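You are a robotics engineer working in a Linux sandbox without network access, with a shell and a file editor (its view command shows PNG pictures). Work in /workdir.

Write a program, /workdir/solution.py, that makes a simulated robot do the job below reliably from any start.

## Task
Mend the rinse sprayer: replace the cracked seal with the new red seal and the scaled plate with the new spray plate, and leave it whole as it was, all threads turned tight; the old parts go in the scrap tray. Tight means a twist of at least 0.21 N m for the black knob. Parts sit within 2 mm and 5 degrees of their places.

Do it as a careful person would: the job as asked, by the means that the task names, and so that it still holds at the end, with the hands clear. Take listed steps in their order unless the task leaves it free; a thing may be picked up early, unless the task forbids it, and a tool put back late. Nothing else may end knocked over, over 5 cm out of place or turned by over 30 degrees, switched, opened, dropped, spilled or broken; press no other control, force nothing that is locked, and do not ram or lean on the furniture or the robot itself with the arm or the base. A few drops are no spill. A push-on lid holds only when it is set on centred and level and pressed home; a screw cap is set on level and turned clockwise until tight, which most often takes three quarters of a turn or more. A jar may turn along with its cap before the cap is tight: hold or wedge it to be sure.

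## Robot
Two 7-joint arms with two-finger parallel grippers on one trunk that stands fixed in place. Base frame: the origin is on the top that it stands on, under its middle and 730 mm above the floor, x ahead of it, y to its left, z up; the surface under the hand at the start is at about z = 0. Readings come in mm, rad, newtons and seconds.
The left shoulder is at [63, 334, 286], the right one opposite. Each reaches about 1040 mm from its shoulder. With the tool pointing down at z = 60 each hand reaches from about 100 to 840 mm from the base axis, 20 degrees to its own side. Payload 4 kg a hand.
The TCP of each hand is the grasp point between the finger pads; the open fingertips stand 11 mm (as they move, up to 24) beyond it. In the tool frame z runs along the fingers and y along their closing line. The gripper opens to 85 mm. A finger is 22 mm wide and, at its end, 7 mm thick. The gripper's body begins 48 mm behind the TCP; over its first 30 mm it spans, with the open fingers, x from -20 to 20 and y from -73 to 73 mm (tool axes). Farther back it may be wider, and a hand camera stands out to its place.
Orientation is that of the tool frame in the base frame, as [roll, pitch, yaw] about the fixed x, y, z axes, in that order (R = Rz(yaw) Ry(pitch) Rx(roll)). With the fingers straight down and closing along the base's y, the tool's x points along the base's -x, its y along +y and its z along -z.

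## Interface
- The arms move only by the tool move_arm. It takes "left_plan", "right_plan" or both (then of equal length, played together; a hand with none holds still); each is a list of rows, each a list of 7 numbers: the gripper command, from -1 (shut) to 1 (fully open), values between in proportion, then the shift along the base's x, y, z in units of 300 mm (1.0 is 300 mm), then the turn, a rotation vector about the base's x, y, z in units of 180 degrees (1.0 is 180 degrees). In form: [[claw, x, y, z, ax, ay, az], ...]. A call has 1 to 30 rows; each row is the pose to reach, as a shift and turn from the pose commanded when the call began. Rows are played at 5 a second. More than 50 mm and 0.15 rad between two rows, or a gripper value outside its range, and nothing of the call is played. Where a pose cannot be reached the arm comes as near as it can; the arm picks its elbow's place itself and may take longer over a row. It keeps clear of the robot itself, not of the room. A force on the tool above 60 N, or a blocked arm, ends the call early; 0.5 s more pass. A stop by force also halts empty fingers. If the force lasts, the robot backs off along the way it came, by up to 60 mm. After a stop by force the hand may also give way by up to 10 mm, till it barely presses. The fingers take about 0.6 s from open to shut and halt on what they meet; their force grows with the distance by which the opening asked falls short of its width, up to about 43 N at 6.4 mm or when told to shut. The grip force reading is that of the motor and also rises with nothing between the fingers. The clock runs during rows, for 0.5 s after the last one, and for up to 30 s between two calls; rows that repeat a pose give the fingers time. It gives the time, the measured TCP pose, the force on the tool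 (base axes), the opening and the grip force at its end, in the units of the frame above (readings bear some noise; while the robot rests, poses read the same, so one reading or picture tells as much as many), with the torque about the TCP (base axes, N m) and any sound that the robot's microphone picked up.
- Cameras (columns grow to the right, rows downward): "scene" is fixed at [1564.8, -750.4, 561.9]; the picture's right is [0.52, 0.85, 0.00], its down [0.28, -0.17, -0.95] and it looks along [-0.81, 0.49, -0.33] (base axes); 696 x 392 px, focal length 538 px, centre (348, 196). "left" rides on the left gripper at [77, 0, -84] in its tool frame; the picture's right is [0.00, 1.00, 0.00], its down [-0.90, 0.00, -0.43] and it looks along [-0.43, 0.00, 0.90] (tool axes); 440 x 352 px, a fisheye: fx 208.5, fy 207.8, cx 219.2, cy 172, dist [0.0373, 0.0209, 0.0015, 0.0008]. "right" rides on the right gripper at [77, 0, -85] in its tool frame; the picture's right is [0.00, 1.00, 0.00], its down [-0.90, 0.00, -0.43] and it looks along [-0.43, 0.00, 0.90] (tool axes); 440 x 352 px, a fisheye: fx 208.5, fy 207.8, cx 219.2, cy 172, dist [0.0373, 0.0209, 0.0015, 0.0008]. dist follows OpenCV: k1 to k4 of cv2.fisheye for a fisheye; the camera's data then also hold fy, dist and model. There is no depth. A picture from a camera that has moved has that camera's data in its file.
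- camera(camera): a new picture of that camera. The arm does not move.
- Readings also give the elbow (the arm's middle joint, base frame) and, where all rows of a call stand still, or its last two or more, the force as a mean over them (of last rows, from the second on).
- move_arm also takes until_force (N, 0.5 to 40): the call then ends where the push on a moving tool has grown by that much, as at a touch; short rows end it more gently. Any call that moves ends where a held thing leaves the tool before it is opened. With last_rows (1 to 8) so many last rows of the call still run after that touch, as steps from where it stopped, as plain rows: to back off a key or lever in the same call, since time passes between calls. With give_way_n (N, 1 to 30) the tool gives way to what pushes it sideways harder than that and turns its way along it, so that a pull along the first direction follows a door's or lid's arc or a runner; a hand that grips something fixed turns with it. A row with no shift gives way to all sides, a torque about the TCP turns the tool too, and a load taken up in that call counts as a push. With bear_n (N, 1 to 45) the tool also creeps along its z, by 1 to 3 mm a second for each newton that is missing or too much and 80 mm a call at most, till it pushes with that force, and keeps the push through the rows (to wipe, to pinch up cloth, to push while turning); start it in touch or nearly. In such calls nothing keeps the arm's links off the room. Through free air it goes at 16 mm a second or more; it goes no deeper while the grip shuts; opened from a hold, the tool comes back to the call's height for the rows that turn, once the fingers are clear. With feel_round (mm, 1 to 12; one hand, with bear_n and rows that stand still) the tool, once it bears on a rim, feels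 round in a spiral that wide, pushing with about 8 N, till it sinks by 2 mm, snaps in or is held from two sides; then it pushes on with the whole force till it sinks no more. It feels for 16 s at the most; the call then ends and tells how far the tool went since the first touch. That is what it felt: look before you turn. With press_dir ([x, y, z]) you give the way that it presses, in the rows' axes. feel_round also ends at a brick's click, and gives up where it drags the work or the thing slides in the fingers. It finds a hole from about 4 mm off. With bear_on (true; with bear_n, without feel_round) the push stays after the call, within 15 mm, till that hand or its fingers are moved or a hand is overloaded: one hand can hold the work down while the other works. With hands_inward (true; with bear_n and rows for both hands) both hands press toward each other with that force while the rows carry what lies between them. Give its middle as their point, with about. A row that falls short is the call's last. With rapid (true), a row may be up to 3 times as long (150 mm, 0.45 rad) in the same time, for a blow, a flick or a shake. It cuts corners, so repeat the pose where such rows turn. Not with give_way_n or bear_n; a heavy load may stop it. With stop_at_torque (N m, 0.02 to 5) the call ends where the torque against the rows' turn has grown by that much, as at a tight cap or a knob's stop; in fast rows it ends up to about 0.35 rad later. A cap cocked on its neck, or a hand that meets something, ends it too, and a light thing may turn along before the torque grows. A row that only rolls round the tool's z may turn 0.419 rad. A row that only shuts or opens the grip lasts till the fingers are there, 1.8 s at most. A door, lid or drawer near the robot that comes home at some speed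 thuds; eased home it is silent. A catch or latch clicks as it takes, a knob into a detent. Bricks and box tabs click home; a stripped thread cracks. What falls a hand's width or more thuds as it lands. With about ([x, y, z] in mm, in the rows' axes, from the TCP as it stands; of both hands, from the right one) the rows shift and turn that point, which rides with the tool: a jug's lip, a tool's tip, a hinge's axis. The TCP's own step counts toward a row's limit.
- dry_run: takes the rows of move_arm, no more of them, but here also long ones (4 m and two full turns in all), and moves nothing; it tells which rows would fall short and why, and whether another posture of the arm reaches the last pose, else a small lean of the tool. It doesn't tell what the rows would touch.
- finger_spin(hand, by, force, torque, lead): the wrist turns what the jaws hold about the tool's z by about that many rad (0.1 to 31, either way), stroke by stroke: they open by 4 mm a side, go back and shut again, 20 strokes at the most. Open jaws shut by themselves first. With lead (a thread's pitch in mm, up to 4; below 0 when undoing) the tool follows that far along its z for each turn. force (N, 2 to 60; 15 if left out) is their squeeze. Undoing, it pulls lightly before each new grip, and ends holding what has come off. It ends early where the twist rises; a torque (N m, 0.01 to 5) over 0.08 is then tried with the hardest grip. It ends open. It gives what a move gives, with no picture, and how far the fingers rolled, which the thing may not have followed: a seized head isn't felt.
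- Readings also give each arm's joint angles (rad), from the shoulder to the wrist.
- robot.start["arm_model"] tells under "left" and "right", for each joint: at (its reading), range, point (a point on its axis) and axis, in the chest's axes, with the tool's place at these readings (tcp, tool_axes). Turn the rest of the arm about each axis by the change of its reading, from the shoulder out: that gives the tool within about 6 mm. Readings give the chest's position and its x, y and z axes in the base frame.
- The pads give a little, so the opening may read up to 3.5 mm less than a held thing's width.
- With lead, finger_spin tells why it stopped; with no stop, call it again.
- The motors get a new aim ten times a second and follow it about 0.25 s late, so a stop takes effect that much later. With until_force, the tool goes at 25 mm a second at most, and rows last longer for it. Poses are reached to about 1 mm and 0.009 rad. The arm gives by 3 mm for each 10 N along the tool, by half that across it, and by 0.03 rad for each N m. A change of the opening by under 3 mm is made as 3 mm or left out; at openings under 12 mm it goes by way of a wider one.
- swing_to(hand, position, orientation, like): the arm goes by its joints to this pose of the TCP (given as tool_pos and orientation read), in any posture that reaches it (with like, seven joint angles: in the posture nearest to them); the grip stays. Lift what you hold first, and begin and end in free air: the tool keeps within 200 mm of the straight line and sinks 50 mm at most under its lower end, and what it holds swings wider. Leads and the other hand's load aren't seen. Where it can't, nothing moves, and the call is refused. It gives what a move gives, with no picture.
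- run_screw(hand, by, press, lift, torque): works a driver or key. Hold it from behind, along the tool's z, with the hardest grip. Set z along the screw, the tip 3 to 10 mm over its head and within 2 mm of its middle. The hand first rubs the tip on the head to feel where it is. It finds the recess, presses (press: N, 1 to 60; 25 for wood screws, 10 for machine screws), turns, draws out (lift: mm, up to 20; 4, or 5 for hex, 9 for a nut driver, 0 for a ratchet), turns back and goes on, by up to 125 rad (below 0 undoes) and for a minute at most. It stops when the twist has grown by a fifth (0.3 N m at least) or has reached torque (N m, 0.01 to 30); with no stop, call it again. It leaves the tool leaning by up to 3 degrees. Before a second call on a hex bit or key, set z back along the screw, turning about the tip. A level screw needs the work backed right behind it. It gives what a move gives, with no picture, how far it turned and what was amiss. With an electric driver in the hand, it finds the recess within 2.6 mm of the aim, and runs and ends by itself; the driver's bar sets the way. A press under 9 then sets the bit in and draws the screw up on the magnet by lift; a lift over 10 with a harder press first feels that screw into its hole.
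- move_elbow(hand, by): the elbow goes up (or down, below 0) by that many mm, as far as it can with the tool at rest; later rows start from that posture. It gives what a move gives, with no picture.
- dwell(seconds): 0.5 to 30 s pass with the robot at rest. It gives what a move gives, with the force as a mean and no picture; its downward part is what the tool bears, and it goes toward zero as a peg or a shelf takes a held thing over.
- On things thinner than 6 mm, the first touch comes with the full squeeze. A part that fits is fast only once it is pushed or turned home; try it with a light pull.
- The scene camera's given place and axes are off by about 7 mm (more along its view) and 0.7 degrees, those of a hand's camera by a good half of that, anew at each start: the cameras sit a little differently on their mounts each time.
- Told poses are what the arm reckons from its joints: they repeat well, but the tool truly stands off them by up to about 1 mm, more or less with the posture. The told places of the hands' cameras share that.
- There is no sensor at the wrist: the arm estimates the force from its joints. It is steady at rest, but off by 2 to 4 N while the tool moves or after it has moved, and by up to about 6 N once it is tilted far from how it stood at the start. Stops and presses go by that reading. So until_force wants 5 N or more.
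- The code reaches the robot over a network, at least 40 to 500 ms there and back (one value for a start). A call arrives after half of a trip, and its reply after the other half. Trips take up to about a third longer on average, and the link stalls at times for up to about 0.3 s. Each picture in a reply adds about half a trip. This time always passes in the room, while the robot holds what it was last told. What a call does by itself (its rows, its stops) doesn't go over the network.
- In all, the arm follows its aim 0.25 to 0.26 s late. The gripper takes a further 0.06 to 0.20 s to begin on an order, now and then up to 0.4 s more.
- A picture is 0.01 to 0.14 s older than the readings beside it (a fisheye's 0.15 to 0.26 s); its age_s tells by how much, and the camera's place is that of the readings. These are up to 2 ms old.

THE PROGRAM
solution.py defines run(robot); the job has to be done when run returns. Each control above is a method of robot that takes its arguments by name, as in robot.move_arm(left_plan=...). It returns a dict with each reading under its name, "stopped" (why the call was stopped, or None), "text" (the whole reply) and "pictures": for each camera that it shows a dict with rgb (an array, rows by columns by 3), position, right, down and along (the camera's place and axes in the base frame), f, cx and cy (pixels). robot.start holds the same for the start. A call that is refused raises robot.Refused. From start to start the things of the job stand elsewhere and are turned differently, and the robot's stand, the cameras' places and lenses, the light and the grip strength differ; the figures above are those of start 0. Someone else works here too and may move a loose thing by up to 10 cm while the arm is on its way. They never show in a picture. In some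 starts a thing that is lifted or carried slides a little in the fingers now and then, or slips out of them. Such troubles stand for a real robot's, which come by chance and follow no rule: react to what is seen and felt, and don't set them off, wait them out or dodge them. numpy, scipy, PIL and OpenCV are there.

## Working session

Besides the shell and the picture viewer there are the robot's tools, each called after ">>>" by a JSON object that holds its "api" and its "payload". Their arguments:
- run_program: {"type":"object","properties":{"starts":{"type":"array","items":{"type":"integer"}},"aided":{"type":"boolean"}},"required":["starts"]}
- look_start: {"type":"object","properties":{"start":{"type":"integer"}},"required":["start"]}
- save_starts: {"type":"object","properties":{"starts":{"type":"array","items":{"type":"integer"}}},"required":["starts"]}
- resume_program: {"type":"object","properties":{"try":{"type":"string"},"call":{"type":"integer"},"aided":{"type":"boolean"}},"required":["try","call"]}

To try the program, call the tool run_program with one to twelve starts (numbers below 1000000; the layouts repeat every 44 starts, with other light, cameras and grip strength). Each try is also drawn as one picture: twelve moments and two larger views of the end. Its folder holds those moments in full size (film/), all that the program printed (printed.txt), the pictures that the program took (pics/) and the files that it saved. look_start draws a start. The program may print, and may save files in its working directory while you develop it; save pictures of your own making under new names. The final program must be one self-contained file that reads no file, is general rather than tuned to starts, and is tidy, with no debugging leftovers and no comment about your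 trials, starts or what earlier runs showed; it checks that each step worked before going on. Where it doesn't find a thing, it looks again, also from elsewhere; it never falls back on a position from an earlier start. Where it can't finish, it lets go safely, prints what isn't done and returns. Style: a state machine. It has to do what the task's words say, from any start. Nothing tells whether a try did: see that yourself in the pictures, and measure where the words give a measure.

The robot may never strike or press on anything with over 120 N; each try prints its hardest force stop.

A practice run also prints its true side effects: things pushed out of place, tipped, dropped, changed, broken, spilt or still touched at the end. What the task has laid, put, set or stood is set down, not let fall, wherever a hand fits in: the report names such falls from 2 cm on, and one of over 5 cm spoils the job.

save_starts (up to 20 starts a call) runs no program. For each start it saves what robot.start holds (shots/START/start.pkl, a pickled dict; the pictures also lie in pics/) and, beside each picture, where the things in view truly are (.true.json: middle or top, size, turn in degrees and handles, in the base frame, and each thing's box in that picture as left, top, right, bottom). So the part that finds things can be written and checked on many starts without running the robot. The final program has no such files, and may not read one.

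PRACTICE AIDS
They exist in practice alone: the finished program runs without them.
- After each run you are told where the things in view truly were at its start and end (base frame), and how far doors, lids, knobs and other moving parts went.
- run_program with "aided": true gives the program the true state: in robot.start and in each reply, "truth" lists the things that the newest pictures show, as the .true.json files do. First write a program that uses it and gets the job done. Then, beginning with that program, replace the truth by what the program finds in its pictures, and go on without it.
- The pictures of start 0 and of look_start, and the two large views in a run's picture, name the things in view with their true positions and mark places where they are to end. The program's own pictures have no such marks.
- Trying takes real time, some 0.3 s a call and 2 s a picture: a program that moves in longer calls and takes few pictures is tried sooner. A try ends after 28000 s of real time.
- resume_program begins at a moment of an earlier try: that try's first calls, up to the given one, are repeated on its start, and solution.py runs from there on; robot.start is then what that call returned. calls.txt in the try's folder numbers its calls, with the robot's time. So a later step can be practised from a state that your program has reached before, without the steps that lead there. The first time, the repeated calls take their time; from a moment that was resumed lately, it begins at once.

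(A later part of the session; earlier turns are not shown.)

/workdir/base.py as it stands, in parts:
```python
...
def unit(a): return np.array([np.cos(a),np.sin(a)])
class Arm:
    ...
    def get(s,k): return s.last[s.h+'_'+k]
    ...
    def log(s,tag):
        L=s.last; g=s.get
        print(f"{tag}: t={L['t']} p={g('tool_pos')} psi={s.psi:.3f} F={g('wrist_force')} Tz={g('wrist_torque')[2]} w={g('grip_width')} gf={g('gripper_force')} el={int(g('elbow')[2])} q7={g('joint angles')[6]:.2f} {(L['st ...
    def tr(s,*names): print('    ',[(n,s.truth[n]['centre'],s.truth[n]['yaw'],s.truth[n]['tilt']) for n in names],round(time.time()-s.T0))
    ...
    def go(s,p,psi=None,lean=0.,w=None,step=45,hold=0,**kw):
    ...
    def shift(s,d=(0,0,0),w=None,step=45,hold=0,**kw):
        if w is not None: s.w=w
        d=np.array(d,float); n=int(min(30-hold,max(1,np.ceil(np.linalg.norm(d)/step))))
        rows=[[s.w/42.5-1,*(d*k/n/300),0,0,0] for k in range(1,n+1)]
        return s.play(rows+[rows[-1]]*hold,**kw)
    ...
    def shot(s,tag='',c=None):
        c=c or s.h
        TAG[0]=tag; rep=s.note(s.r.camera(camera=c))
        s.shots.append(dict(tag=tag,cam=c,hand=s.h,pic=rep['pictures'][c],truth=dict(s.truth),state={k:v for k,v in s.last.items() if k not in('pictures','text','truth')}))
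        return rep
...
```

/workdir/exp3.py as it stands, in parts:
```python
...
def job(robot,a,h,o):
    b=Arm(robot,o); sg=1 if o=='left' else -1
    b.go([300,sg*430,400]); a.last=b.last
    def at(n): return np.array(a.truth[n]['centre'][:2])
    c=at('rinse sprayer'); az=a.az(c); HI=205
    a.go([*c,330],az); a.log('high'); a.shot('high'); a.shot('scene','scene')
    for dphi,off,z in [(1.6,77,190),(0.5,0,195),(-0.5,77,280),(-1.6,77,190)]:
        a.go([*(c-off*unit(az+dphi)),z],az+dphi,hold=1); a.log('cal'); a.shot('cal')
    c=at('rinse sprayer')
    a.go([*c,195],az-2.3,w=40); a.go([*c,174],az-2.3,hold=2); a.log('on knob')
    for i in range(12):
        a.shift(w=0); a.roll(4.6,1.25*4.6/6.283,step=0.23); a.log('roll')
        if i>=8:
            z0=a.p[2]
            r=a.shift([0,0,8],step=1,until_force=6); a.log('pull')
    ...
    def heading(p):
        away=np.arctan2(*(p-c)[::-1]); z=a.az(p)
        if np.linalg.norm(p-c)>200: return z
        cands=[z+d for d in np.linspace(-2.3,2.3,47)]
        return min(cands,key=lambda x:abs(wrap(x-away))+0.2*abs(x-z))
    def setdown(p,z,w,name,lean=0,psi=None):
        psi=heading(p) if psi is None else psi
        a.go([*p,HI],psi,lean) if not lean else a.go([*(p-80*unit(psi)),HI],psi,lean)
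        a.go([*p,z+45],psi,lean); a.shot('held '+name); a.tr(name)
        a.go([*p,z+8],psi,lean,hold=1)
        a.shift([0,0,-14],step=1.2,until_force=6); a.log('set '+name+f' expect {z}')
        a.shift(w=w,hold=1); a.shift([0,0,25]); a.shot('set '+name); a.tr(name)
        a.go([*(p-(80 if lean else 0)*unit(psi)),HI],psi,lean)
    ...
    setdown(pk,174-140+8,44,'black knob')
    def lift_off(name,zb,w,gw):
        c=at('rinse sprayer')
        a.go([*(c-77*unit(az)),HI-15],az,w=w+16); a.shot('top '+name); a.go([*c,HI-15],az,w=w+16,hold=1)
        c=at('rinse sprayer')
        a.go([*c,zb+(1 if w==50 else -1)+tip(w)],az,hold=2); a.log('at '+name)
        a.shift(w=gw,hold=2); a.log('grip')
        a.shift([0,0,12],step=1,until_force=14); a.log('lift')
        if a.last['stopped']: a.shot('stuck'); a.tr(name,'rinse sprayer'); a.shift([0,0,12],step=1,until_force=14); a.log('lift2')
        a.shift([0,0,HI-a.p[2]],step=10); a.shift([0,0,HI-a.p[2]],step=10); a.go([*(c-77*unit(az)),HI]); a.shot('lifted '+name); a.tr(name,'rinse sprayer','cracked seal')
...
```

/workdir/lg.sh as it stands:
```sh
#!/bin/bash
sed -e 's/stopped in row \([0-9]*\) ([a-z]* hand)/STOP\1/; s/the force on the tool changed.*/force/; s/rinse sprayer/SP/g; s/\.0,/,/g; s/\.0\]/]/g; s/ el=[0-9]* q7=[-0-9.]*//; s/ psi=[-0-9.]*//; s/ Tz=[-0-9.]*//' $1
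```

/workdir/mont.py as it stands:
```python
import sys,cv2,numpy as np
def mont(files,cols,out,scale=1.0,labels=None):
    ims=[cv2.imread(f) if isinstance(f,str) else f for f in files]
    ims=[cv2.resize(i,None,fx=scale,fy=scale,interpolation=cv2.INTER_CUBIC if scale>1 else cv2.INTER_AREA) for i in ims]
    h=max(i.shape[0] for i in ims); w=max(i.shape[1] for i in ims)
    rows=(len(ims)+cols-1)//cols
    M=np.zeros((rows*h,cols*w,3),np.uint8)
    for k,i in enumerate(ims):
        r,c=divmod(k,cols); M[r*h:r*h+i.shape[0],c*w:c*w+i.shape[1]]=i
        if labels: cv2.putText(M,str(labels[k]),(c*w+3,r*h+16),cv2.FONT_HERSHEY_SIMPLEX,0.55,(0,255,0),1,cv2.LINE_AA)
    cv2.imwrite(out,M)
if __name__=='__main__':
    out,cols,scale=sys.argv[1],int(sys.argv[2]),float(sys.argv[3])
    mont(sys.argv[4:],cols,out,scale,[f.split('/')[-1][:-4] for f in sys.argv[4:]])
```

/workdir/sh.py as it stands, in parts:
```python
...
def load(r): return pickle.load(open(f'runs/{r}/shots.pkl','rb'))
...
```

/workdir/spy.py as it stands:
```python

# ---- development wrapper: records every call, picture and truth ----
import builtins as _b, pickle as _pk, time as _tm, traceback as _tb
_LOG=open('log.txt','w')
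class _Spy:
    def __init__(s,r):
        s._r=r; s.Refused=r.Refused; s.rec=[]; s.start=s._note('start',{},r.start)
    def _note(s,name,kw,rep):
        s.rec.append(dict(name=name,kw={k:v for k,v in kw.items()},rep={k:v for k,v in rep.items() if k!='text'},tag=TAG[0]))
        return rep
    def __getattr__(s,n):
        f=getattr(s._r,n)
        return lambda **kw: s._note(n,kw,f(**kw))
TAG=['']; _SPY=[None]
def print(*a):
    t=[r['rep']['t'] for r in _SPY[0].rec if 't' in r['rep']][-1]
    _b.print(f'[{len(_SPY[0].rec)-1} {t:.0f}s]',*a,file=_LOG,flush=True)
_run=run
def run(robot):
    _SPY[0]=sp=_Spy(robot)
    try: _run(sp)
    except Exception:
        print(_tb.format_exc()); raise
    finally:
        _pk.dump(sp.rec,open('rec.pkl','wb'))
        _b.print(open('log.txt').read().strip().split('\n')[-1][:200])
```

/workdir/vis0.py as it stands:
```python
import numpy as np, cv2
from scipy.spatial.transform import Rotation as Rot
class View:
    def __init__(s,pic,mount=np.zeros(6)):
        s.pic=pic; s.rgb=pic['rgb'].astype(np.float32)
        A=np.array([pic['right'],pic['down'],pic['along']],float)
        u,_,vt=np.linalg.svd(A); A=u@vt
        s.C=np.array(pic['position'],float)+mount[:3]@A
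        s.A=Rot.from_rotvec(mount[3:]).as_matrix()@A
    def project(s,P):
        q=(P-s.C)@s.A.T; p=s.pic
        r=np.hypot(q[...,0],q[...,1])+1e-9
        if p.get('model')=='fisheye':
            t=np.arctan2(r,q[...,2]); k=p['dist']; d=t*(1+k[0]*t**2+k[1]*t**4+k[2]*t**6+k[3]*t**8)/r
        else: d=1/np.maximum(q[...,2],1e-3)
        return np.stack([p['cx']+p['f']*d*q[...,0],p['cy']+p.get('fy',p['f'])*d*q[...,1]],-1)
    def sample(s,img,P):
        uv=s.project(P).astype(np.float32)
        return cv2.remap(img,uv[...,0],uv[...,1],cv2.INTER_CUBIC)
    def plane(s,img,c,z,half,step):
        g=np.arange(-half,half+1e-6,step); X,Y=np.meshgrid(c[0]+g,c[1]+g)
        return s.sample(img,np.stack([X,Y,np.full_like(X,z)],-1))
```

```bash
cd /workdir; cat > an2.py <<'E'
import pickle,sys,numpy as np
for s in sys.argv[1:]:
    rec=pickle.load(open(f'runs/{s}/rec.pkl','rb'))
    last={}
    line=[]
    for n in ['red seal','spray plate']:
        out=[]
        for i,r in enumerate(rec):
            for t in r['rep'].get('truth') or []:
                if n==t['name'] and 'centre' in t:
                    c=t['centre']
                    if n not in last or np.linalg.norm(np.array(c)-last[n])>2.5:
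                        last[n]=np.array(c)
                        if c[2]<36 or not out: out.append(f"{i}:{tuple(int(x) for x in c)}")
        line.append(n+' '+' '.join(out[:5]))
    print(s[4:],*line,[i for i,r in enumerate(rec) if r['rep'].get('stopped') and 'as much as' not in r['rep']['stopped']])
E
python3 an2.py $(ls runs | grep 011_) | cut -c1-260; for s in 56 73; do echo == $s; grep -v "roll:\|cal:" runs/011_start$s/log.txt | sed 's/stopped in row/ST/; s/the force on the tool changed.*/F/; s/psi=[^ ]* //; s/ el=[0-9]* q7=[^ ]*//; s/ t=[0-9.]*//' | cut -c1-150 | awk -F'[][ ]' '$2>=120 && $2<=192' | head -48; done
```

```text
start45 red seal 0:(588, 109, 13) spray plate 0:(429, 148, 14) []
start48 red seal 0:(724, 80, 13) spray plate 0:(638, 201, 14) []
start49 red seal 0:(654, 140, 13) spray plate 0:(413, 132, 14) [182, 208]
start50 red seal 0:(395, 362, 13) spray plate 0:(383, 244, 14) []
start52 red seal 0:(541, 261, 13) spray plate 0:(399, 259, 14) [127]
start54 red seal 0:(392, 97, 13) spray plate 0:(401, 277, 14) [159]
start56 red seal 0:(584, 145, 13) spray plate 0:(592, 348, 14) 154:(477, 137, 26) [67, 154, 176]
start58 red seal 0:(407, 78, 13) spray plate 0:(483, 270, 14) [209]
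start64 red seal 0:(589, 71, 13) spray plate 0:(654, 216, 14) [207]
start69 red seal 0:(605, 244, 13) spray plate 0:(506, 213, 14) []
start73 red seal 0:(583, 103, 13) 125:(568, 109, 13) 126:(562, 99, 13) spray plate 0:(500, 240, 14) [209]
start77 red seal 0:(769, -309, 13) spray plate 0:(738, -169, 14) []
== 56
[123 235s]      [('red seal', [584.0, 145.0, 13.0], 132.0, 0)] 496
[125 238s] at red seal: p=[583.5, 145.1, 31.9] F=[-1.9, 0.4, -1.1] Tz=0.14 w=68.4 gf=0.1 
[126 239s] grip: p=[583.3, 145.0, 32.3] F=[-0.7, 2.0, 0.9] Tz=0.03 w=43.2 gf=3.5 
[128 241s]      [('red seal', [584.0, 146.0, 42.0], 134.0, 0)] 507
[128 241s] up: p=[583.3, 144.5, 61.0] F=[-0.7, 0.2, -0.2] Tz=0.07 w=42.8 gf=2.8 
[133 247s]      [('red seal', [419.0, 99.0, 169.0], 86.0, 0), ('rinse sprayer', [419.0, 100.0, 85.0], 115.0, 0)] 519
[133 247s] over: p=[419.0, 99.4, 188.6] F=[-0.6, 1.7, -0.3] Tz=-0.06 w=42.8 gf=2.8 
[134 252s] down red seal seat 136.0: p=[419.2, 99.2, 158.4] F=[0.5, 0.1, -0.6] Tz=-0.03 w=50.4 gf=32.6 
[135 256s] down red seal seat 136.0: p=[418.8, 99.6, 136.4] F=[-0.5, 1.3, 1.4] Tz=-0.03 w=50.4 gf=32.2 ST 17 (left hand): F
[136 256s]      [('red seal', [419.0, 100.0, 118.0], 86.0, 0), ('rinse sprayer', [419.0, 100.0, 85.0], 115.0, 0)] 538
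[137 259s] push: p=[418.9, 99.7, 136.3] F=[0.2, 1.1, 0.8] Tz=0.01 w=50.4 gf=32.6 ST 11 (left hand): F
[141 263s]      [('red seal', [419.0, 100.0, 118.0], 86.0, 0), ('rinse sprayer', [419.0, 100.0, 85.0], 115.0, 0)] 549
[147 269s]      [('spray plate', [592.0, 348.0, 14.0], 20.0, 0)] 557
[149 272s] at spray plate: p=[591.0, 348.0, 32.0] F=[-0.2, -0.4, 0.1] Tz=0.08 w=69.6 gf=0.0 
[150 274s] grip: p=[591.0, 348.3, 32.2] F=[-0.6, -0.1, 3.1] Tz=0.09 w=52.0 gf=46.6 
[152 274s]      [('spray plate', [591.0, 348.0, 43.0], 20.0, 0)] 564
[152 274s] up: p=[590.6, 348.0, 61.2] F=[2.2, 1.8, -0.4] Tz=0.06 w=52.0 gf=46.8 
[154 278s]    SOUND heard thud
[157 280s]      [('spray plate', [477.0, 137.0, 26.0], 116.0, 149), ('rinse sprayer', [419.0, 100.0, 85.0], 115.0, 0)] 574
[157 280s] over: p=[418.8, 99.6, 188.6] F=[1.0, 1.0, -0.1] Tz=0.08 w=0.0 gf=32.7 
[158 282s] down spray plate seat 146.0: p=[419.2, 99.3, 185.1] F=[-0.1, 1.8, 0.7] Tz=-0.04 w=0.0 gf=32.0 ST 6 (left hand): F
[159 299s] feel: p=[415.6, 96.8, 184.8] F=[2.2, 1.0, 7.8] Tz=-0.03 w=0.0 gf=32.3 
[159 299s] {'stopped': None, 't': 299.1, "left joints allow a turn about the tool's z of": [4.189, -4.189], 'the left tool went since the first touch'
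[160 300s] down spray plate seat 146.0: p=[414.1, 96.7, 184.9] F=[0.6, 1.1, 0.8] Tz=0.01 w=0.0 gf=32.4 ST 3 (left hand): F
[161 300s]      [('spray plate', [477.0, 137.0, 26.0], 116.0, 149), ('rinse sprayer', [419.0, 100.0, 85.0], 115.0, 0)] 613
[162 303s] push: p=[413.9, 96.7, 184.9] F=[-1.0, 1.6, 1.1] Tz=0.01 w=0.0 gf=32.6 ST 10 (left hand): F
[166 307s]      [('spray plate', [477.0, 137.0, 26.0], 116.0, 149), ('rinse sprayer', [419.0, 100.0, 85.0], 115.0, 0)] 622
[172 315s]      [('blue guard ring', [463.0, -184.0, 30.0], 106.0, 0)] 633
[174 318s] at blue guard ring: p=[462.8, -185.3, 44.5] F=[-3.6, 7.8, 22.2] Tz=-0.12 w=78.8 gf=11.5 
[175 321s] grip: p=[460.9, -186.0, 51.9] F=[-8.7, 9.4, 33.0] Tz=-0.18 w=52.4 gf=14.6 
[177 322s]      [('blue guard ring', [464.0, -180.0, 30.0], 103.0, 0)] 648
[177 322s] up: p=[463.1, -184.2, 59.0] F=[0.8, -0.3, -0.9] Tz=0.04 w=49.2 gf=0.1 ST 1 (left hand): the held thing left the tool; the commanded pose is
[182 329s]      [('blue guard ring', [464.0, -180.0, 30.0], 103.0, 0), ('rinse sprayer', [419.0, 100.0, 85.0], 115.0, 0)] 658
[182 329s] over: p=[419.3, 99.9, 187.6] F=[1.1, 2.4, 0.3] Tz=-0.12 w=49.2 gf=0.1 
[183 334s] down blue guard ring seat 156.3: p=[419.4, 100.1, 157.5] F=[0.5, -0.7, -0.4] Tz=-0.02 w=49.2 gf=0.0 
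[184 335s] down blue guard ring seat 156.3: p=[419.1, 100.4, 152.1] F=[0.1, -1.7, -0.1] Tz=0.02 w=49.2 gf=0.1 
[185 336s] down blue guard ring seat 156.3: p=[419.3, 100.3, 152.3] F=[0.1, -1.7, -0.1] Tz=0.0 w=49.2 gf=0.2 
[186 336s]      [('blue guard ring', [464.0, -180.0, 30.0], 103.0, 0), ('rinse sprayer', [419.0, 100.0, 85.0], 115.0, 0)] 667
[187 340s] push: p=[419.2, 99.6, 142.9] F=[-2.7, 1.0, 10.8] Tz=-0.09 w=50.4 gf=4.0 
[191 344s]      [('blue guard ring', [464.0, -180.0, 30.0], 103.0, 0), ('rinse sprayer', [419.0, 100.0, 85.0], 115.0, 0)] 676
== 73
[123 238s]      [('red seal', [583.0, 103.0, 13.0], -127.0, 0)] 510
[125 241s] at red seal: p=[582.7, 103.4, 31.1] F=[1.0, 1.0, 0.6] Tz=0.0 w=68.1 gf=0.4 
[126 243s] grip: p=[582.9, 103.2, 31.4] F=[-0.1, 1.1, 0.9] Tz=0.14 w=44.4 gf=1.0 
[128 244s]      [('red seal', [560.0, 99.0, 13.0], -131.0, 0)] 519
[128 244s] up: p=[583.0, 102.6, 62.3] F=[-0.1, 1.3, -0.2] Tz=-0.09 w=44.0 gf=0.0 
[133 249s]      [('red seal', [560.0, 99.0, 13.0], -131.0, 0), ('rinse sprayer', [430.0, 72.0, 85.0], 41.0, 0)] 527
[133 249s] over: p=[430.0, 71.4, 188.3] F=[-0.4, 1.3, -0.1] Tz=-0.06 w=44.0 gf=0.0 
[134 254s] down red seal seat 136.0: p=[430.4, 71.7, 158.6] F=[-0.7, 1.0, 1.5] Tz=0.06 w=44.0 gf=0.1 
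[135 258s] down red seal seat 136.0: p=[430.6, 71.2, 134.3] F=[-1.8, 1.0, 5.4] Tz=0.25 w=44.4 gf=0.4 
[136 260s] down red seal seat 136.0: p=[430.7, 71.4, 134.2] F=[-1.8, 0.6, 9.0] Tz=0.25 w=44.4 gf=1.7 
[137 260s]      [('red seal', [560.0, 99.0, 13.0], -131.0, 0), ('rinse sprayer', [430.0, 72.0, 85.0], 41.0, 0)] 540
[138 262s] push: p=[430.2, 71.4, 134.8] F=[-2.8, 1.7, 3.6] Tz=-0.06 w=40.3 gf=0.0 ST 9 (left hand): F
[142 266s]      [('red seal', [560.0, 99.0, 13.0], -131.0, 0), ('rinse sprayer', [430.0, 72.0, 85.0], 41.0, 0)] 550
[148 274s]      [('spray plate', [500.0, 240.0, 14.0], 59.0, 0)] 560
[150 276s] at spray plate: p=[499.7, 240.3, 31.6] F=[-0.7, 0.6, 1.2] Tz=-0.01 w=69.6 gf=0.1 
[151 278s] grip: p=[499.4, 240.4, 31.6] F=[-0.3, 0.5, 1.1] Tz=-0.01 w=51.4 gf=39.1 
[153 279s]      [('spray plate', [502.0, 240.0, 44.0], 59.0, 1)] 568
[153 279s] up: p=[500.1, 239.8, 61.3] F=[-0.4, 0.6, -0.1] Tz=-0.14 w=51.4 gf=39.0 
[158 286s]      [('spray plate', [431.0, 72.0, 172.0], -45.0, 0), ('rinse sprayer', [430.0, 72.0, 85.0], 41.0, 0)] 585
[158 286s] over: p=[430.6, 71.7, 188.8] F=[0.1, 0.8, -0.6] Tz=-0.03 w=51.4 gf=38.5 
[159 289s] down spray plate seat 146.0: p=[429.7, 72.1, 177.3] F=[-0.9, 0.4, -0.5] Tz=-0.17 w=51.4 gf=38.6 ST 10 (left hand): F
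[160 308s] feel: p=[427.7, 71.9, 145.6] F=[11.0, 9.1, 6.4] Tz=0.07 w=51.4 gf=38.9 
[160 308s] {'stopped': None, 't': 308.1, "left joints allow a turn about the tool's z of": [4.014, -4.014], 'the left tool went since the first touch'
[161 310s] down spray plate seat 146.0: p=[427.8, 72.0, 145.6] F=[-0.3, 1.7, 0.5] Tz=0.11 w=51.4 gf=38.5 ST 3 (left hand): F
[162 310s]      [('spray plate', [429.0, 72.0, 129.0], -45.0, 0), ('rinse sprayer', [430.0, 72.0, 85.0], 41.0, 0)] 639
[163 313s] push: p=[427.8, 72.1, 145.6] F=[-0.7, 1.4, 0.9] Tz=0.18 w=51.4 gf=38.6 ST 11 (left hand): F
[167 316s]      [('spray plate', [429.0, 72.0, 129.0], -45.0, 0), ('rinse sprayer', [430.0, 72.0, 85.0], 41.0, 0)] 650
[173 325s]      [('blue guard ring', [283.0, 35.0, 14.0], -80.0, 0)] 663
[175 328s] at blue guard ring: p=[282.8, 34.2, 28.5] F=[0.4, 1.6, 0.1] Tz=0.09 w=77.0 gf=0.0 
[176 329s] grip: p=[283.2, 34.6, 29.7] F=[-0.6, 0.3, 2.6] Tz=0.02 w=50.3 gf=1.5 
[178 330s]      [('blue guard ring', [284.0, 34.0, 43.0], -78.0, 0)] 672
[178 330s] up: p=[283.5, 35.0, 58.8] F=[0.1, 1.4, 0.0] Tz=-0.06 w=50.3 gf=1.6 
[183 338s]      [('blue guard ring', [431.0, 72.0, 172.0], 54.0, 0), ('rinse sprayer', [430.0, 72.0, 85.0], 41.0, 0)] 689
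[183 338s] over: p=[429.4, 72.5, 187.1] F=[-0.8, 0.7, 0.2] Tz=0.16 w=50.3 gf=1.6 
[184 343s] down blue guard ring seat 156.3: p=[429.5, 72.7, 157.5] F=[-1.0, 1.5, 1.9] Tz=0.17 w=58.1 gf=32.7 
[185 345s] down blue guard ring seat 156.3: p=[429.5, 72.5, 156.1] F=[-1.0, 1.4, 2.2] Tz=0.17 w=58.1 gf=32.8 ST 4 (left hand): F
[186 345s]      [('blue guard ring', [431.0, 72.0, 142.0], 55.0, 5), ('rinse sprayer', [430.0, 72.0, 85.0], 41.0, 0)] 705
[187 348s] push: p=[429.4, 72.5, 155.6] F=[-0.2, 2.0, 2.2] Tz=0.14 w=58.1 gf=33.3 ST 10 (left hand): F
[191 351s]      [('blue guard ring', [430.0, 72.0, 141.0], 54.0, 0), ('rinse sprayer', [430.0, 72.0, 85.0], 41.0, 0)] 718
```

```bash
cd /workdir; cat > rc.py <<'E'
import pickle,numpy as np,cv2
from mont import mont
def load(run):
    rec=pickle.load(open(f'runs/{run}/rec.pkl','rb')); out=[]; T={}; st=None
    for i,r in enumerate(rec):
        rep=r['rep']
        for t in rep.get('truth') or []:
            if 'centre' in t: T[t['name']]=t
        if 'left_tool_pos' in rep: st={k:v for k,v in rep.items() if k not in('pictures','truth')}
        for c,p in (rep.get('pictures') or {}).items():
            out.append(dict(i=i,tag=r['tag'] or 'start',cam=c,pic=p,truth=dict(T),state=st))
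    return out
def bgr(p): return np.ascontiguousarray(p['rgb'][:,:,::-1])
E
python3 - <<'E'
from rc import *
S=load('011_start69')
print(len(S),[s['tag'] for s in S])
S=[s for s in S if s['cam']!='scene']
mont([bgr(s['pic']) for s in S[2:22]],5,'v/a.png',0.85,[s['tag'] for s in S[2:22]])
mont([bgr(s['pic']) for s in S[22:]],6,'v/b.png',0.75,[s['tag'] for s in S[22:]])
E
```

```text
51 ['start', 'start', 'start', 'high', 'scene', 'cal', 'cal', 'cal', 'cal', 'held black knob', 'set black knob', 'top blue guard ring', 'lifted blue guard ring', 'held blue guard ring', 'set blue guard ring', 'top scaled plate', 'lifted scaled plate', 'held scaled plate', 'set scaled plate', 'top cracked seal', 'lifted cracked seal', 'held cracked seal', 'set cracked seal', 'top bare', 'far red seal', 'near red seal', 'held red seal', 'beside red seal', 'over red seal', 'touch red seal', 'done red seal', 'far spray plate', 'near spray plate', 'held spray plate', 'beside spray plate', 'over spray plate', 'touch spray plate', 'done spray plate', 'far blue guard ring', 'near blue guard ring', 'held blue guard ring', 'beside blue guard ring', 'over blue guard ring', 'touch blue guard ring', 'done blue guard ring', 'far black knob', 'near black knob', 'held black knob', 'beside black knob', 'over black knob', 'touch black knob']
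```

View /workdir/v/a.png

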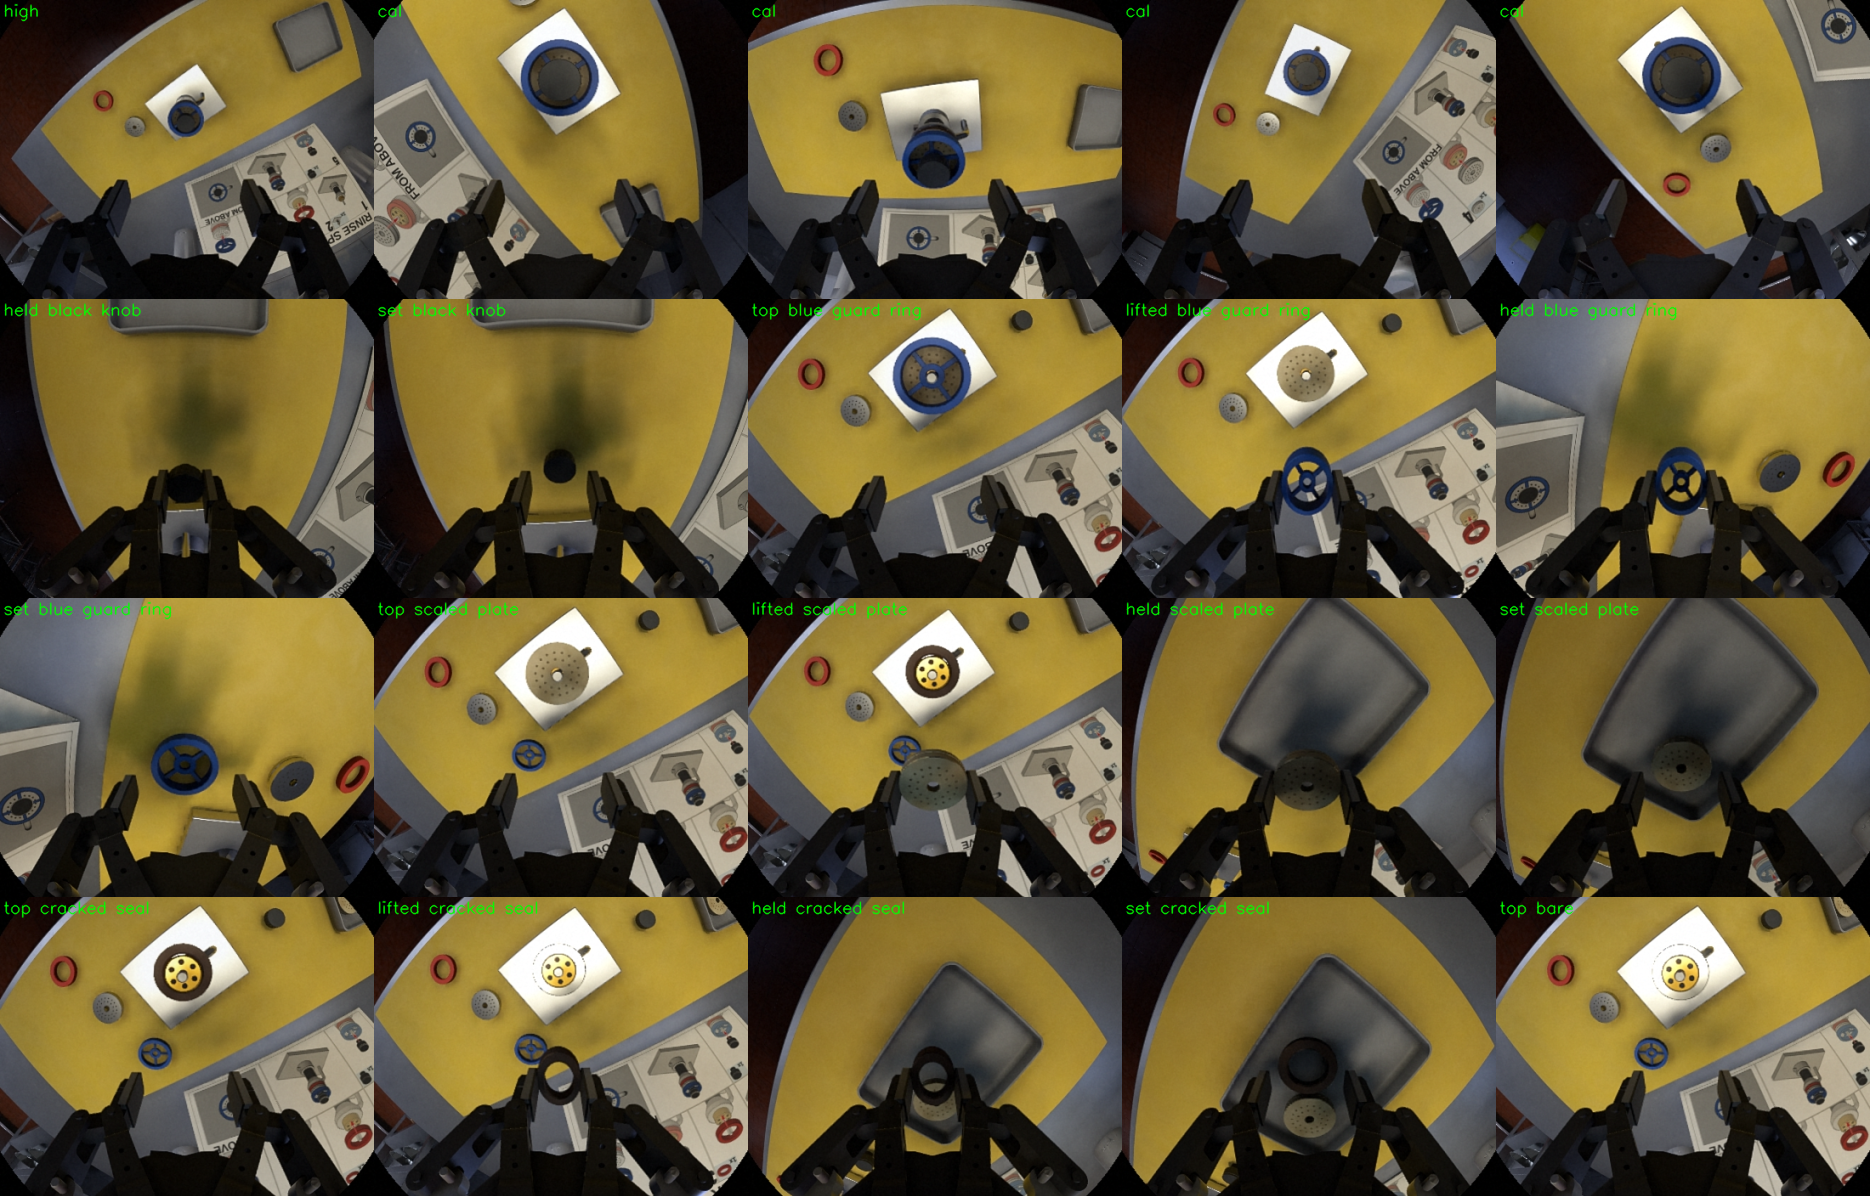

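View /workdir/v/b.png

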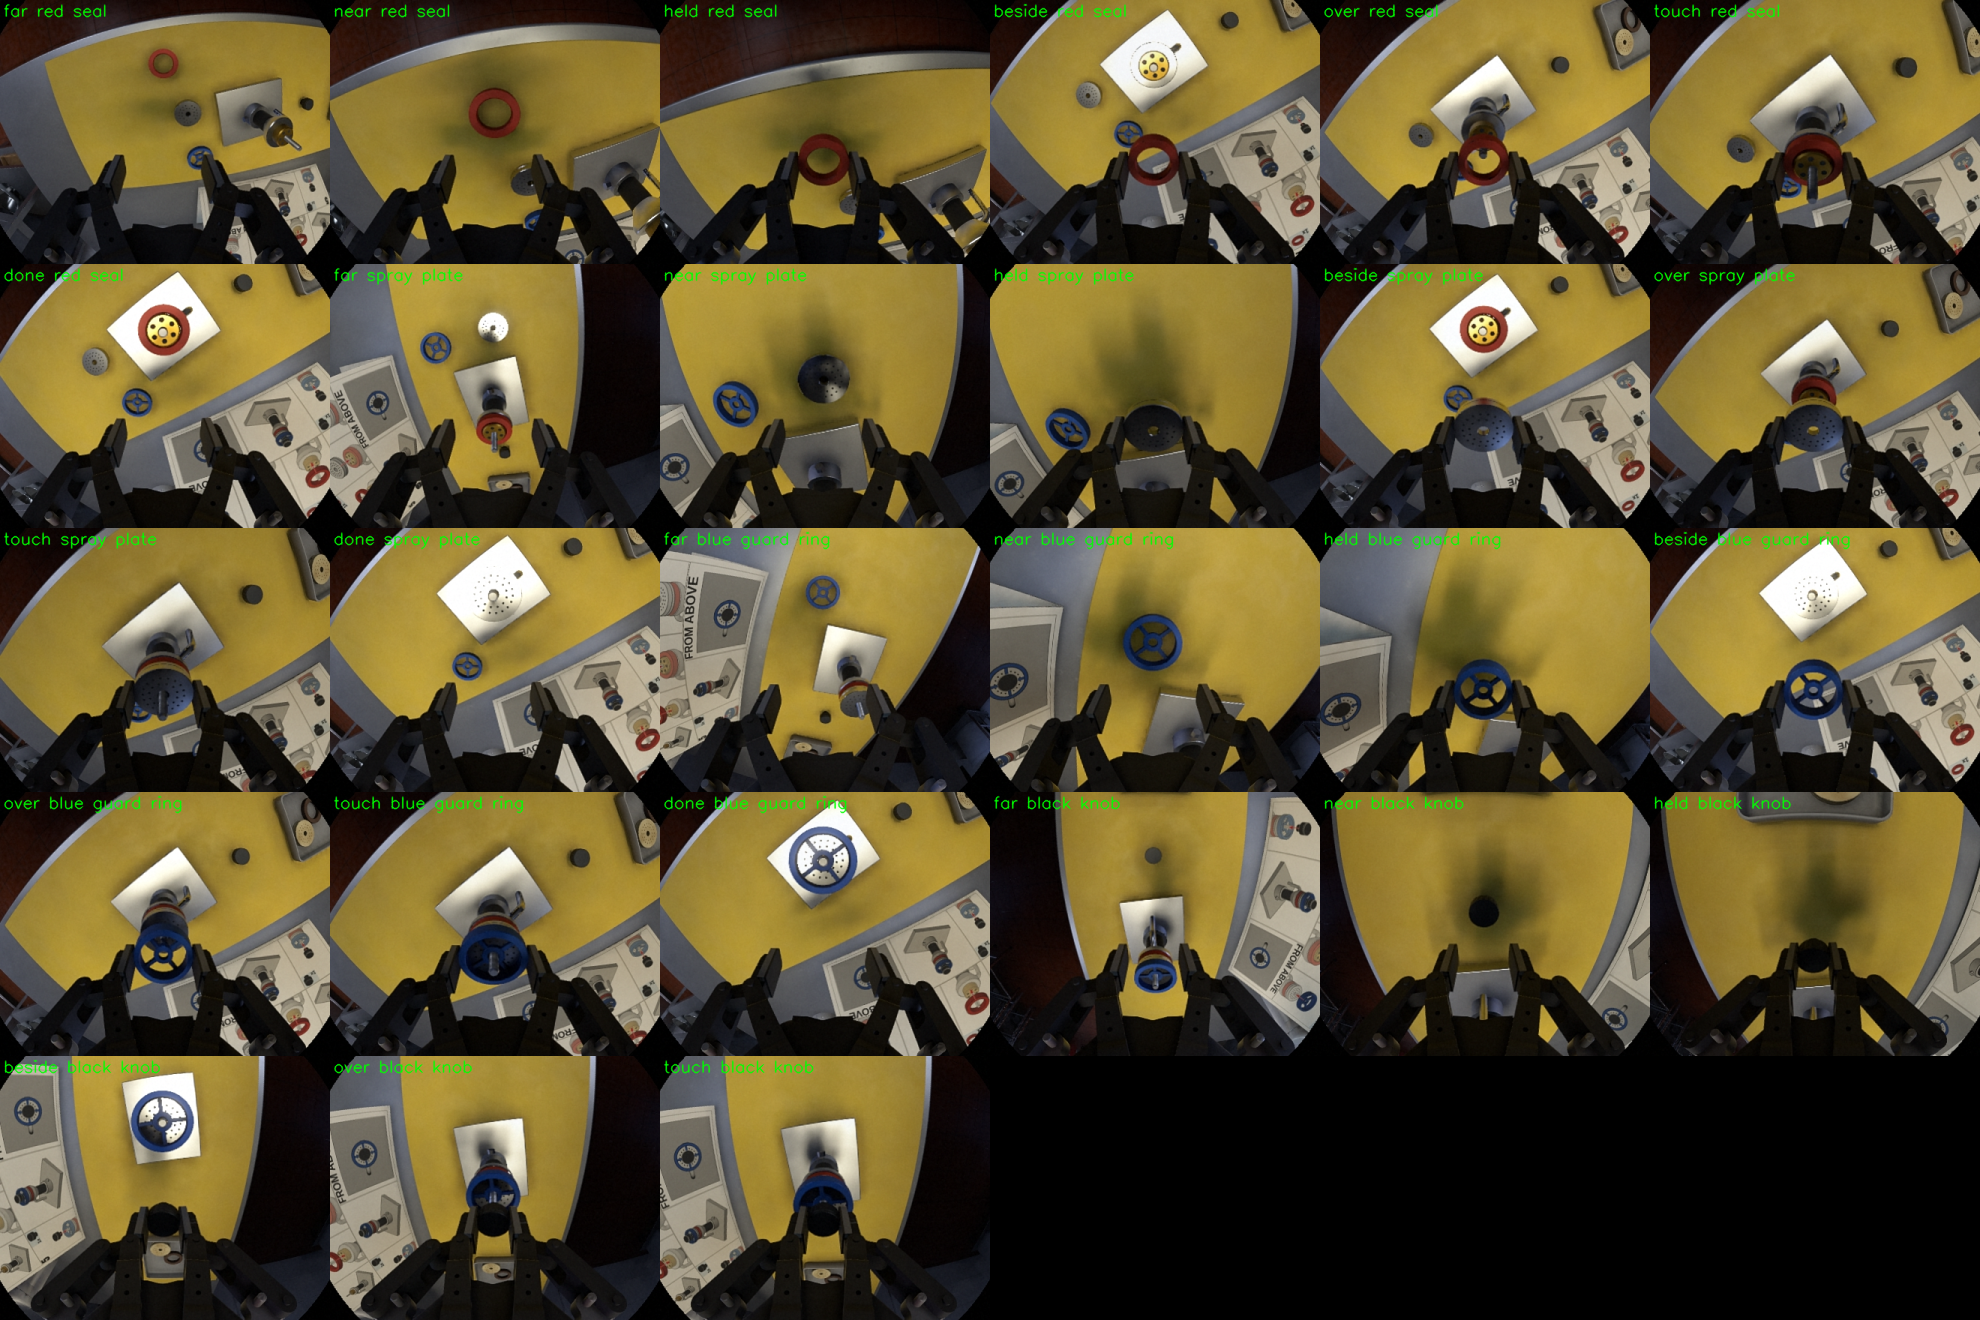

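```bash
cd /workdir; python3 - <<'E'
from rc import *
from vis0 import View
ims=[];lab=[]
for run in ['011_start69','011_start45','011_start77']:
    S=load(run)
    for tag,n,z,h in [('top scaled plate','rinse sprayer',135,36),('done spray plate','rinse sprayer',135,36),('near spray plate','spray plate',20,36),('top bare','rinse sprayer',122,36),('top blue guard ring','rinse sprayer',147,36),('near black knob','black knob',33,36)]:
        s=[s for s in S if s['tag']==tag][0]; v=View(s['pic'])
        im=v.plane(v.rgb,s['truth'][n]['centre'],z,h,0.25)
        if 'knob' in tag: im=255*(np.clip(im,0,255)/255)**0.5
        ims.append(np.ascontiguousarray(np.clip(im,0,255).astype(np.uint8)[::-1,:,::-1])); lab.append(tag+' '+str(int(s['truth'][n]['yaw'])))
mont(ims,6,'v/a.png',1,lab)
E
```

```text
(no output)
```

View /workdir/v/a.png

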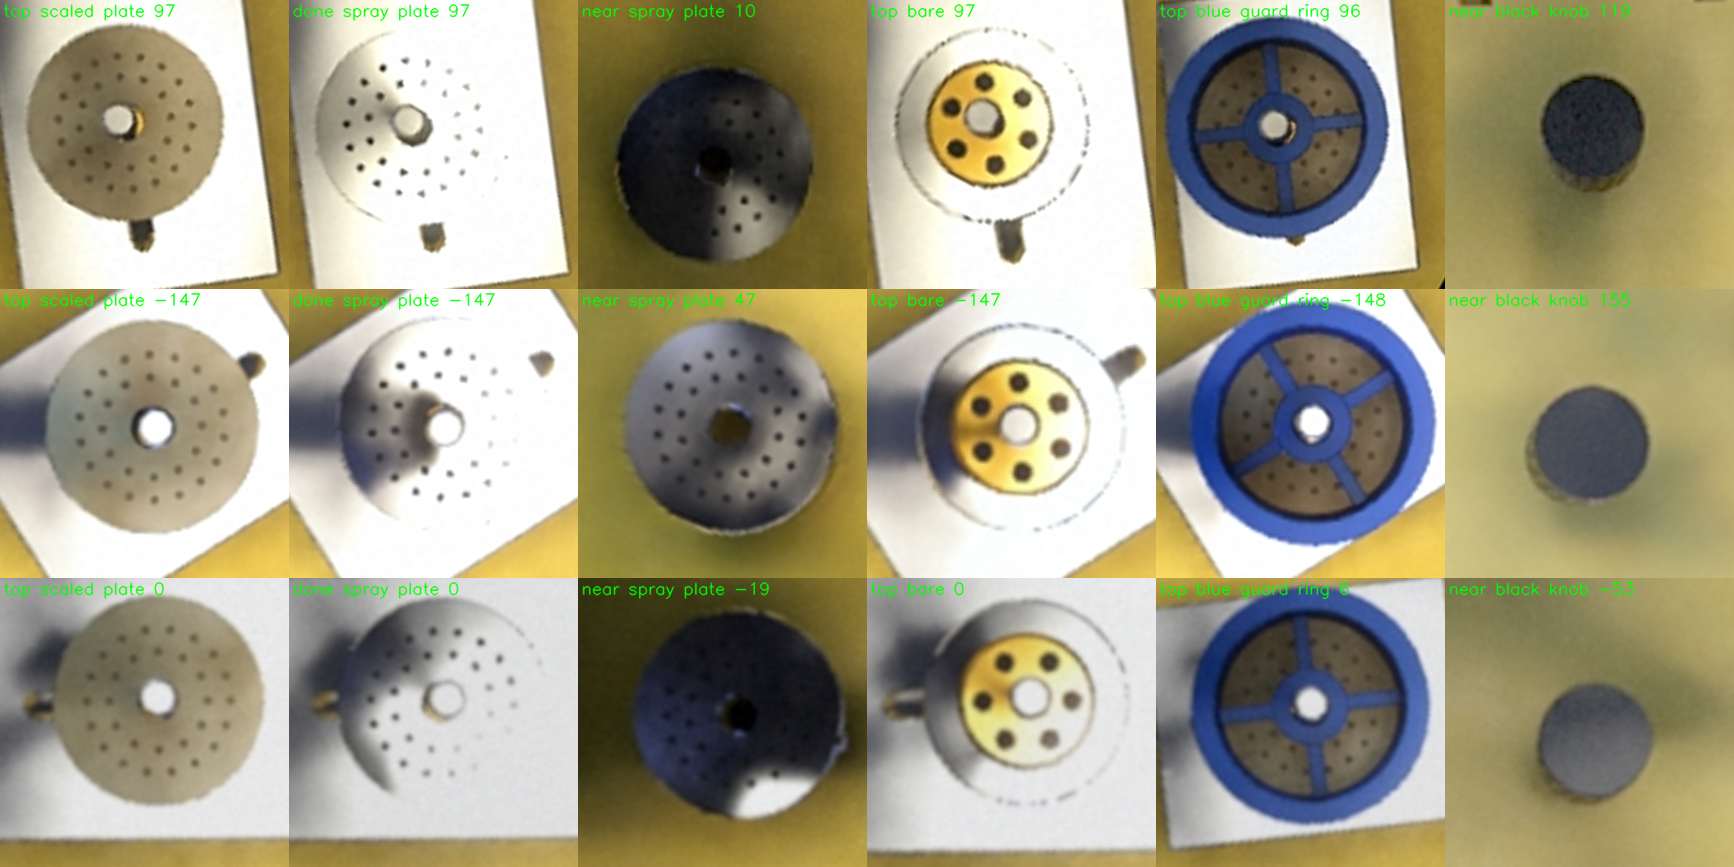

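```bash
cd /workdir; python3 - <<'E'
from rc import *
S=load('011_start56')
tags=['top blue guard ring','lifted blue guard ring','set blue guard ring','over spray plate','done spray plate','far blue guard ring','near blue guard ring','far black knob']
mont([bgr([s for s in S if s['tag']==t][0]['pic']) for t in tags],4,'v/a.png',1.1,tags)
E
grep -v "roll:\|cal:" runs/011_start56/log.txt | sed 's/stopped in row/ST/; s/the force on the tool changed.*/F/; s/psi=[^ ]* //; s/ el=[0-9]* q7=[^ ]*//; s/ t=[0-9.]*//' | cut -c1-170 | awk -F'[][ ]' '$2>=62 && $2<=80'; grep -i "sound" runs/011_start*/log.txt | cut -c1-100
```

```text
[63 149s] at blue guard ring: p=[420.0, 97.3, 153.6] F=[-2.2, 0.0, 1.9] Tz=0.13 w=74.8 gf=0.2 
[64 151s] grip: p=[420.1, 97.2, 154.0] F=[-1.6, -0.1, 2.5] Tz=0.1 w=58.8 gf=47.2 
[65 154s] lift: p=[420.0, 97.2, 166.2] F=[-0.1, 0.1, 0.2] Tz=0.02 w=58.8 gf=46.3 
[69 158s]      [('blue guard ring', [423.0, 106.0, 164.0], 124.0, 62), ('rinse sprayer', [419.0, 100.0, 85.0], 115.0, 0), ('cracked seal', [419.0, 100.0, 118.0], 115.0, 0
[72 163s]      [('blue guard ring', [423.0, 106.0, 164.0], 124.0, 62)] 364
[74 167s] set blue guard ring expect 29.3: p=[500.7, 222.9, 31.1] F=[-0.9, 1.0, 0.6] Tz=0.06 w=35.6 gf=0.1 ST 10 (left hand): F
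[77 169s]      [('blue guard ring', [423.0, 106.0, 164.0], 124.0, 62)] 371
runs/011_start56/log.txt:[154 278s]    SOUND heard thud
```

View /workdir/v/a.png

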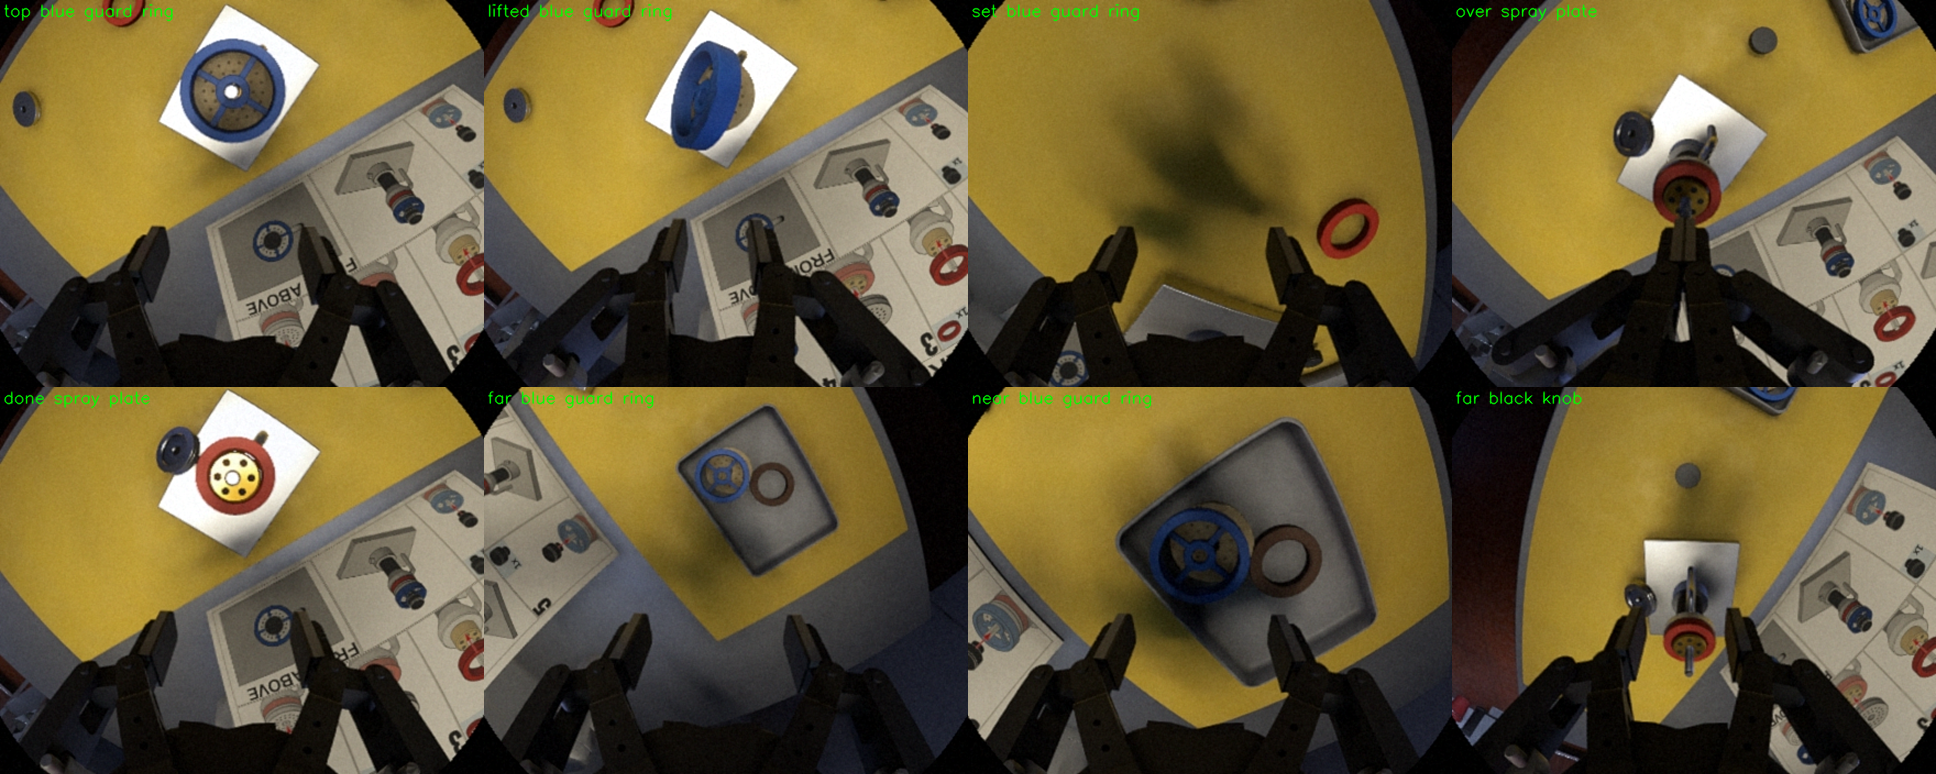

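```bash
cd /workdir; python3 - <<'E'
s=open('exp3.py').read()
head=s[:s.index("    def lift_off")]
body='''
    def side(psi): return np.array([-np.sin(psi),np.cos(psi)])
    OFF=24.6; R='blue guard ring'
    def take(p,zb,psi):
        q=p+OFF*side(psi)
        a.go([*q,zb+60],psi,w=17); a.go([*q,zb+6.5+24],psi,hold=2); a.log('at')
        a.shift(w=0,hold=2); a.log('grip'); a.tr(R,'rinse sprayer')
    for k,err in enumerate([(0,0),(1.0,0),(0,1.5),(-2,1)]):
        c=at('rinse sprayer')
        a.go([*(c-77*unit(az)),HI-15],az); a.shot('top'); c=at('rinse sprayer')
        take(c,135,az); a.shot('gripped')
        a.shift([0,0,12],step=1.5,until_force=14); a.log('lift')
        a.shift([0,0,HI-a.p[2]],step=10); a.log('up'); a.shot('lifted'); a.tr(R,'rinse sprayer')
        psi=heading(pr)
        setdown(pr+OFF*side(psi),8+30.5,17,R,psi=psi)
        a.go([*(pr-30*unit(psi)),HI],psi); a.go([*(pr-30*unit(psi)),72],psi); a.shot('near'); p=at(R)
        take(p+(1.5*unit(psi) if k%2 else 0),8,psi); a.shift([0,0,30]); a.shot('held'); a.tr(R); a.log('held')
        a.go([*a.p[:2],HI],psi)
        c=at('rinse sprayer'); q=c+OFF*side(az)+np.array(err)
        a.go([*q,HI],az); a.go([*q,165+30.5],az,hold=2); a.shot('over'); a.tr(R,'rinse sprayer'); a.log('over')
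        a.shift([0,0,-12],step=1,until_force=5); a.log('down'); a.shot('down'); a.tr(R)
        if a.last['stopped']:
            r=a.shift(hold=3,bear_n=6,feel_round=3); a.log('feel'); print({k:v for k,v in r.items() if 'went' in k}); a.shot('felt'); a.tr(R,'rinse sprayer')
        a.shift([0,0,max(-30,135+30.5-4-a.p[2])],step=1.5,until_force=6); a.log('seat'); a.tr(R)
        a.shift(w=17,hold=1); a.shift([0,0,HI-15-a.p[2]]); a.shot('done'); a.tr(R,'rinse sprayer')
        if abs(a.truth[R]['centre'][2]-141)>2: break
'''
head=head.replace("for dphi,off,z in [(1.6,77,190),(0.5,0,195),(-0.5,77,280),(-1.6,77,190)]:","for dphi,off,z in []:")
open('exp4.py','w').write(head+body)
E
cat base.py exp4.py spy.py > solution.py; python3 -m py_compile solution.py
```

```text
(no output)
```

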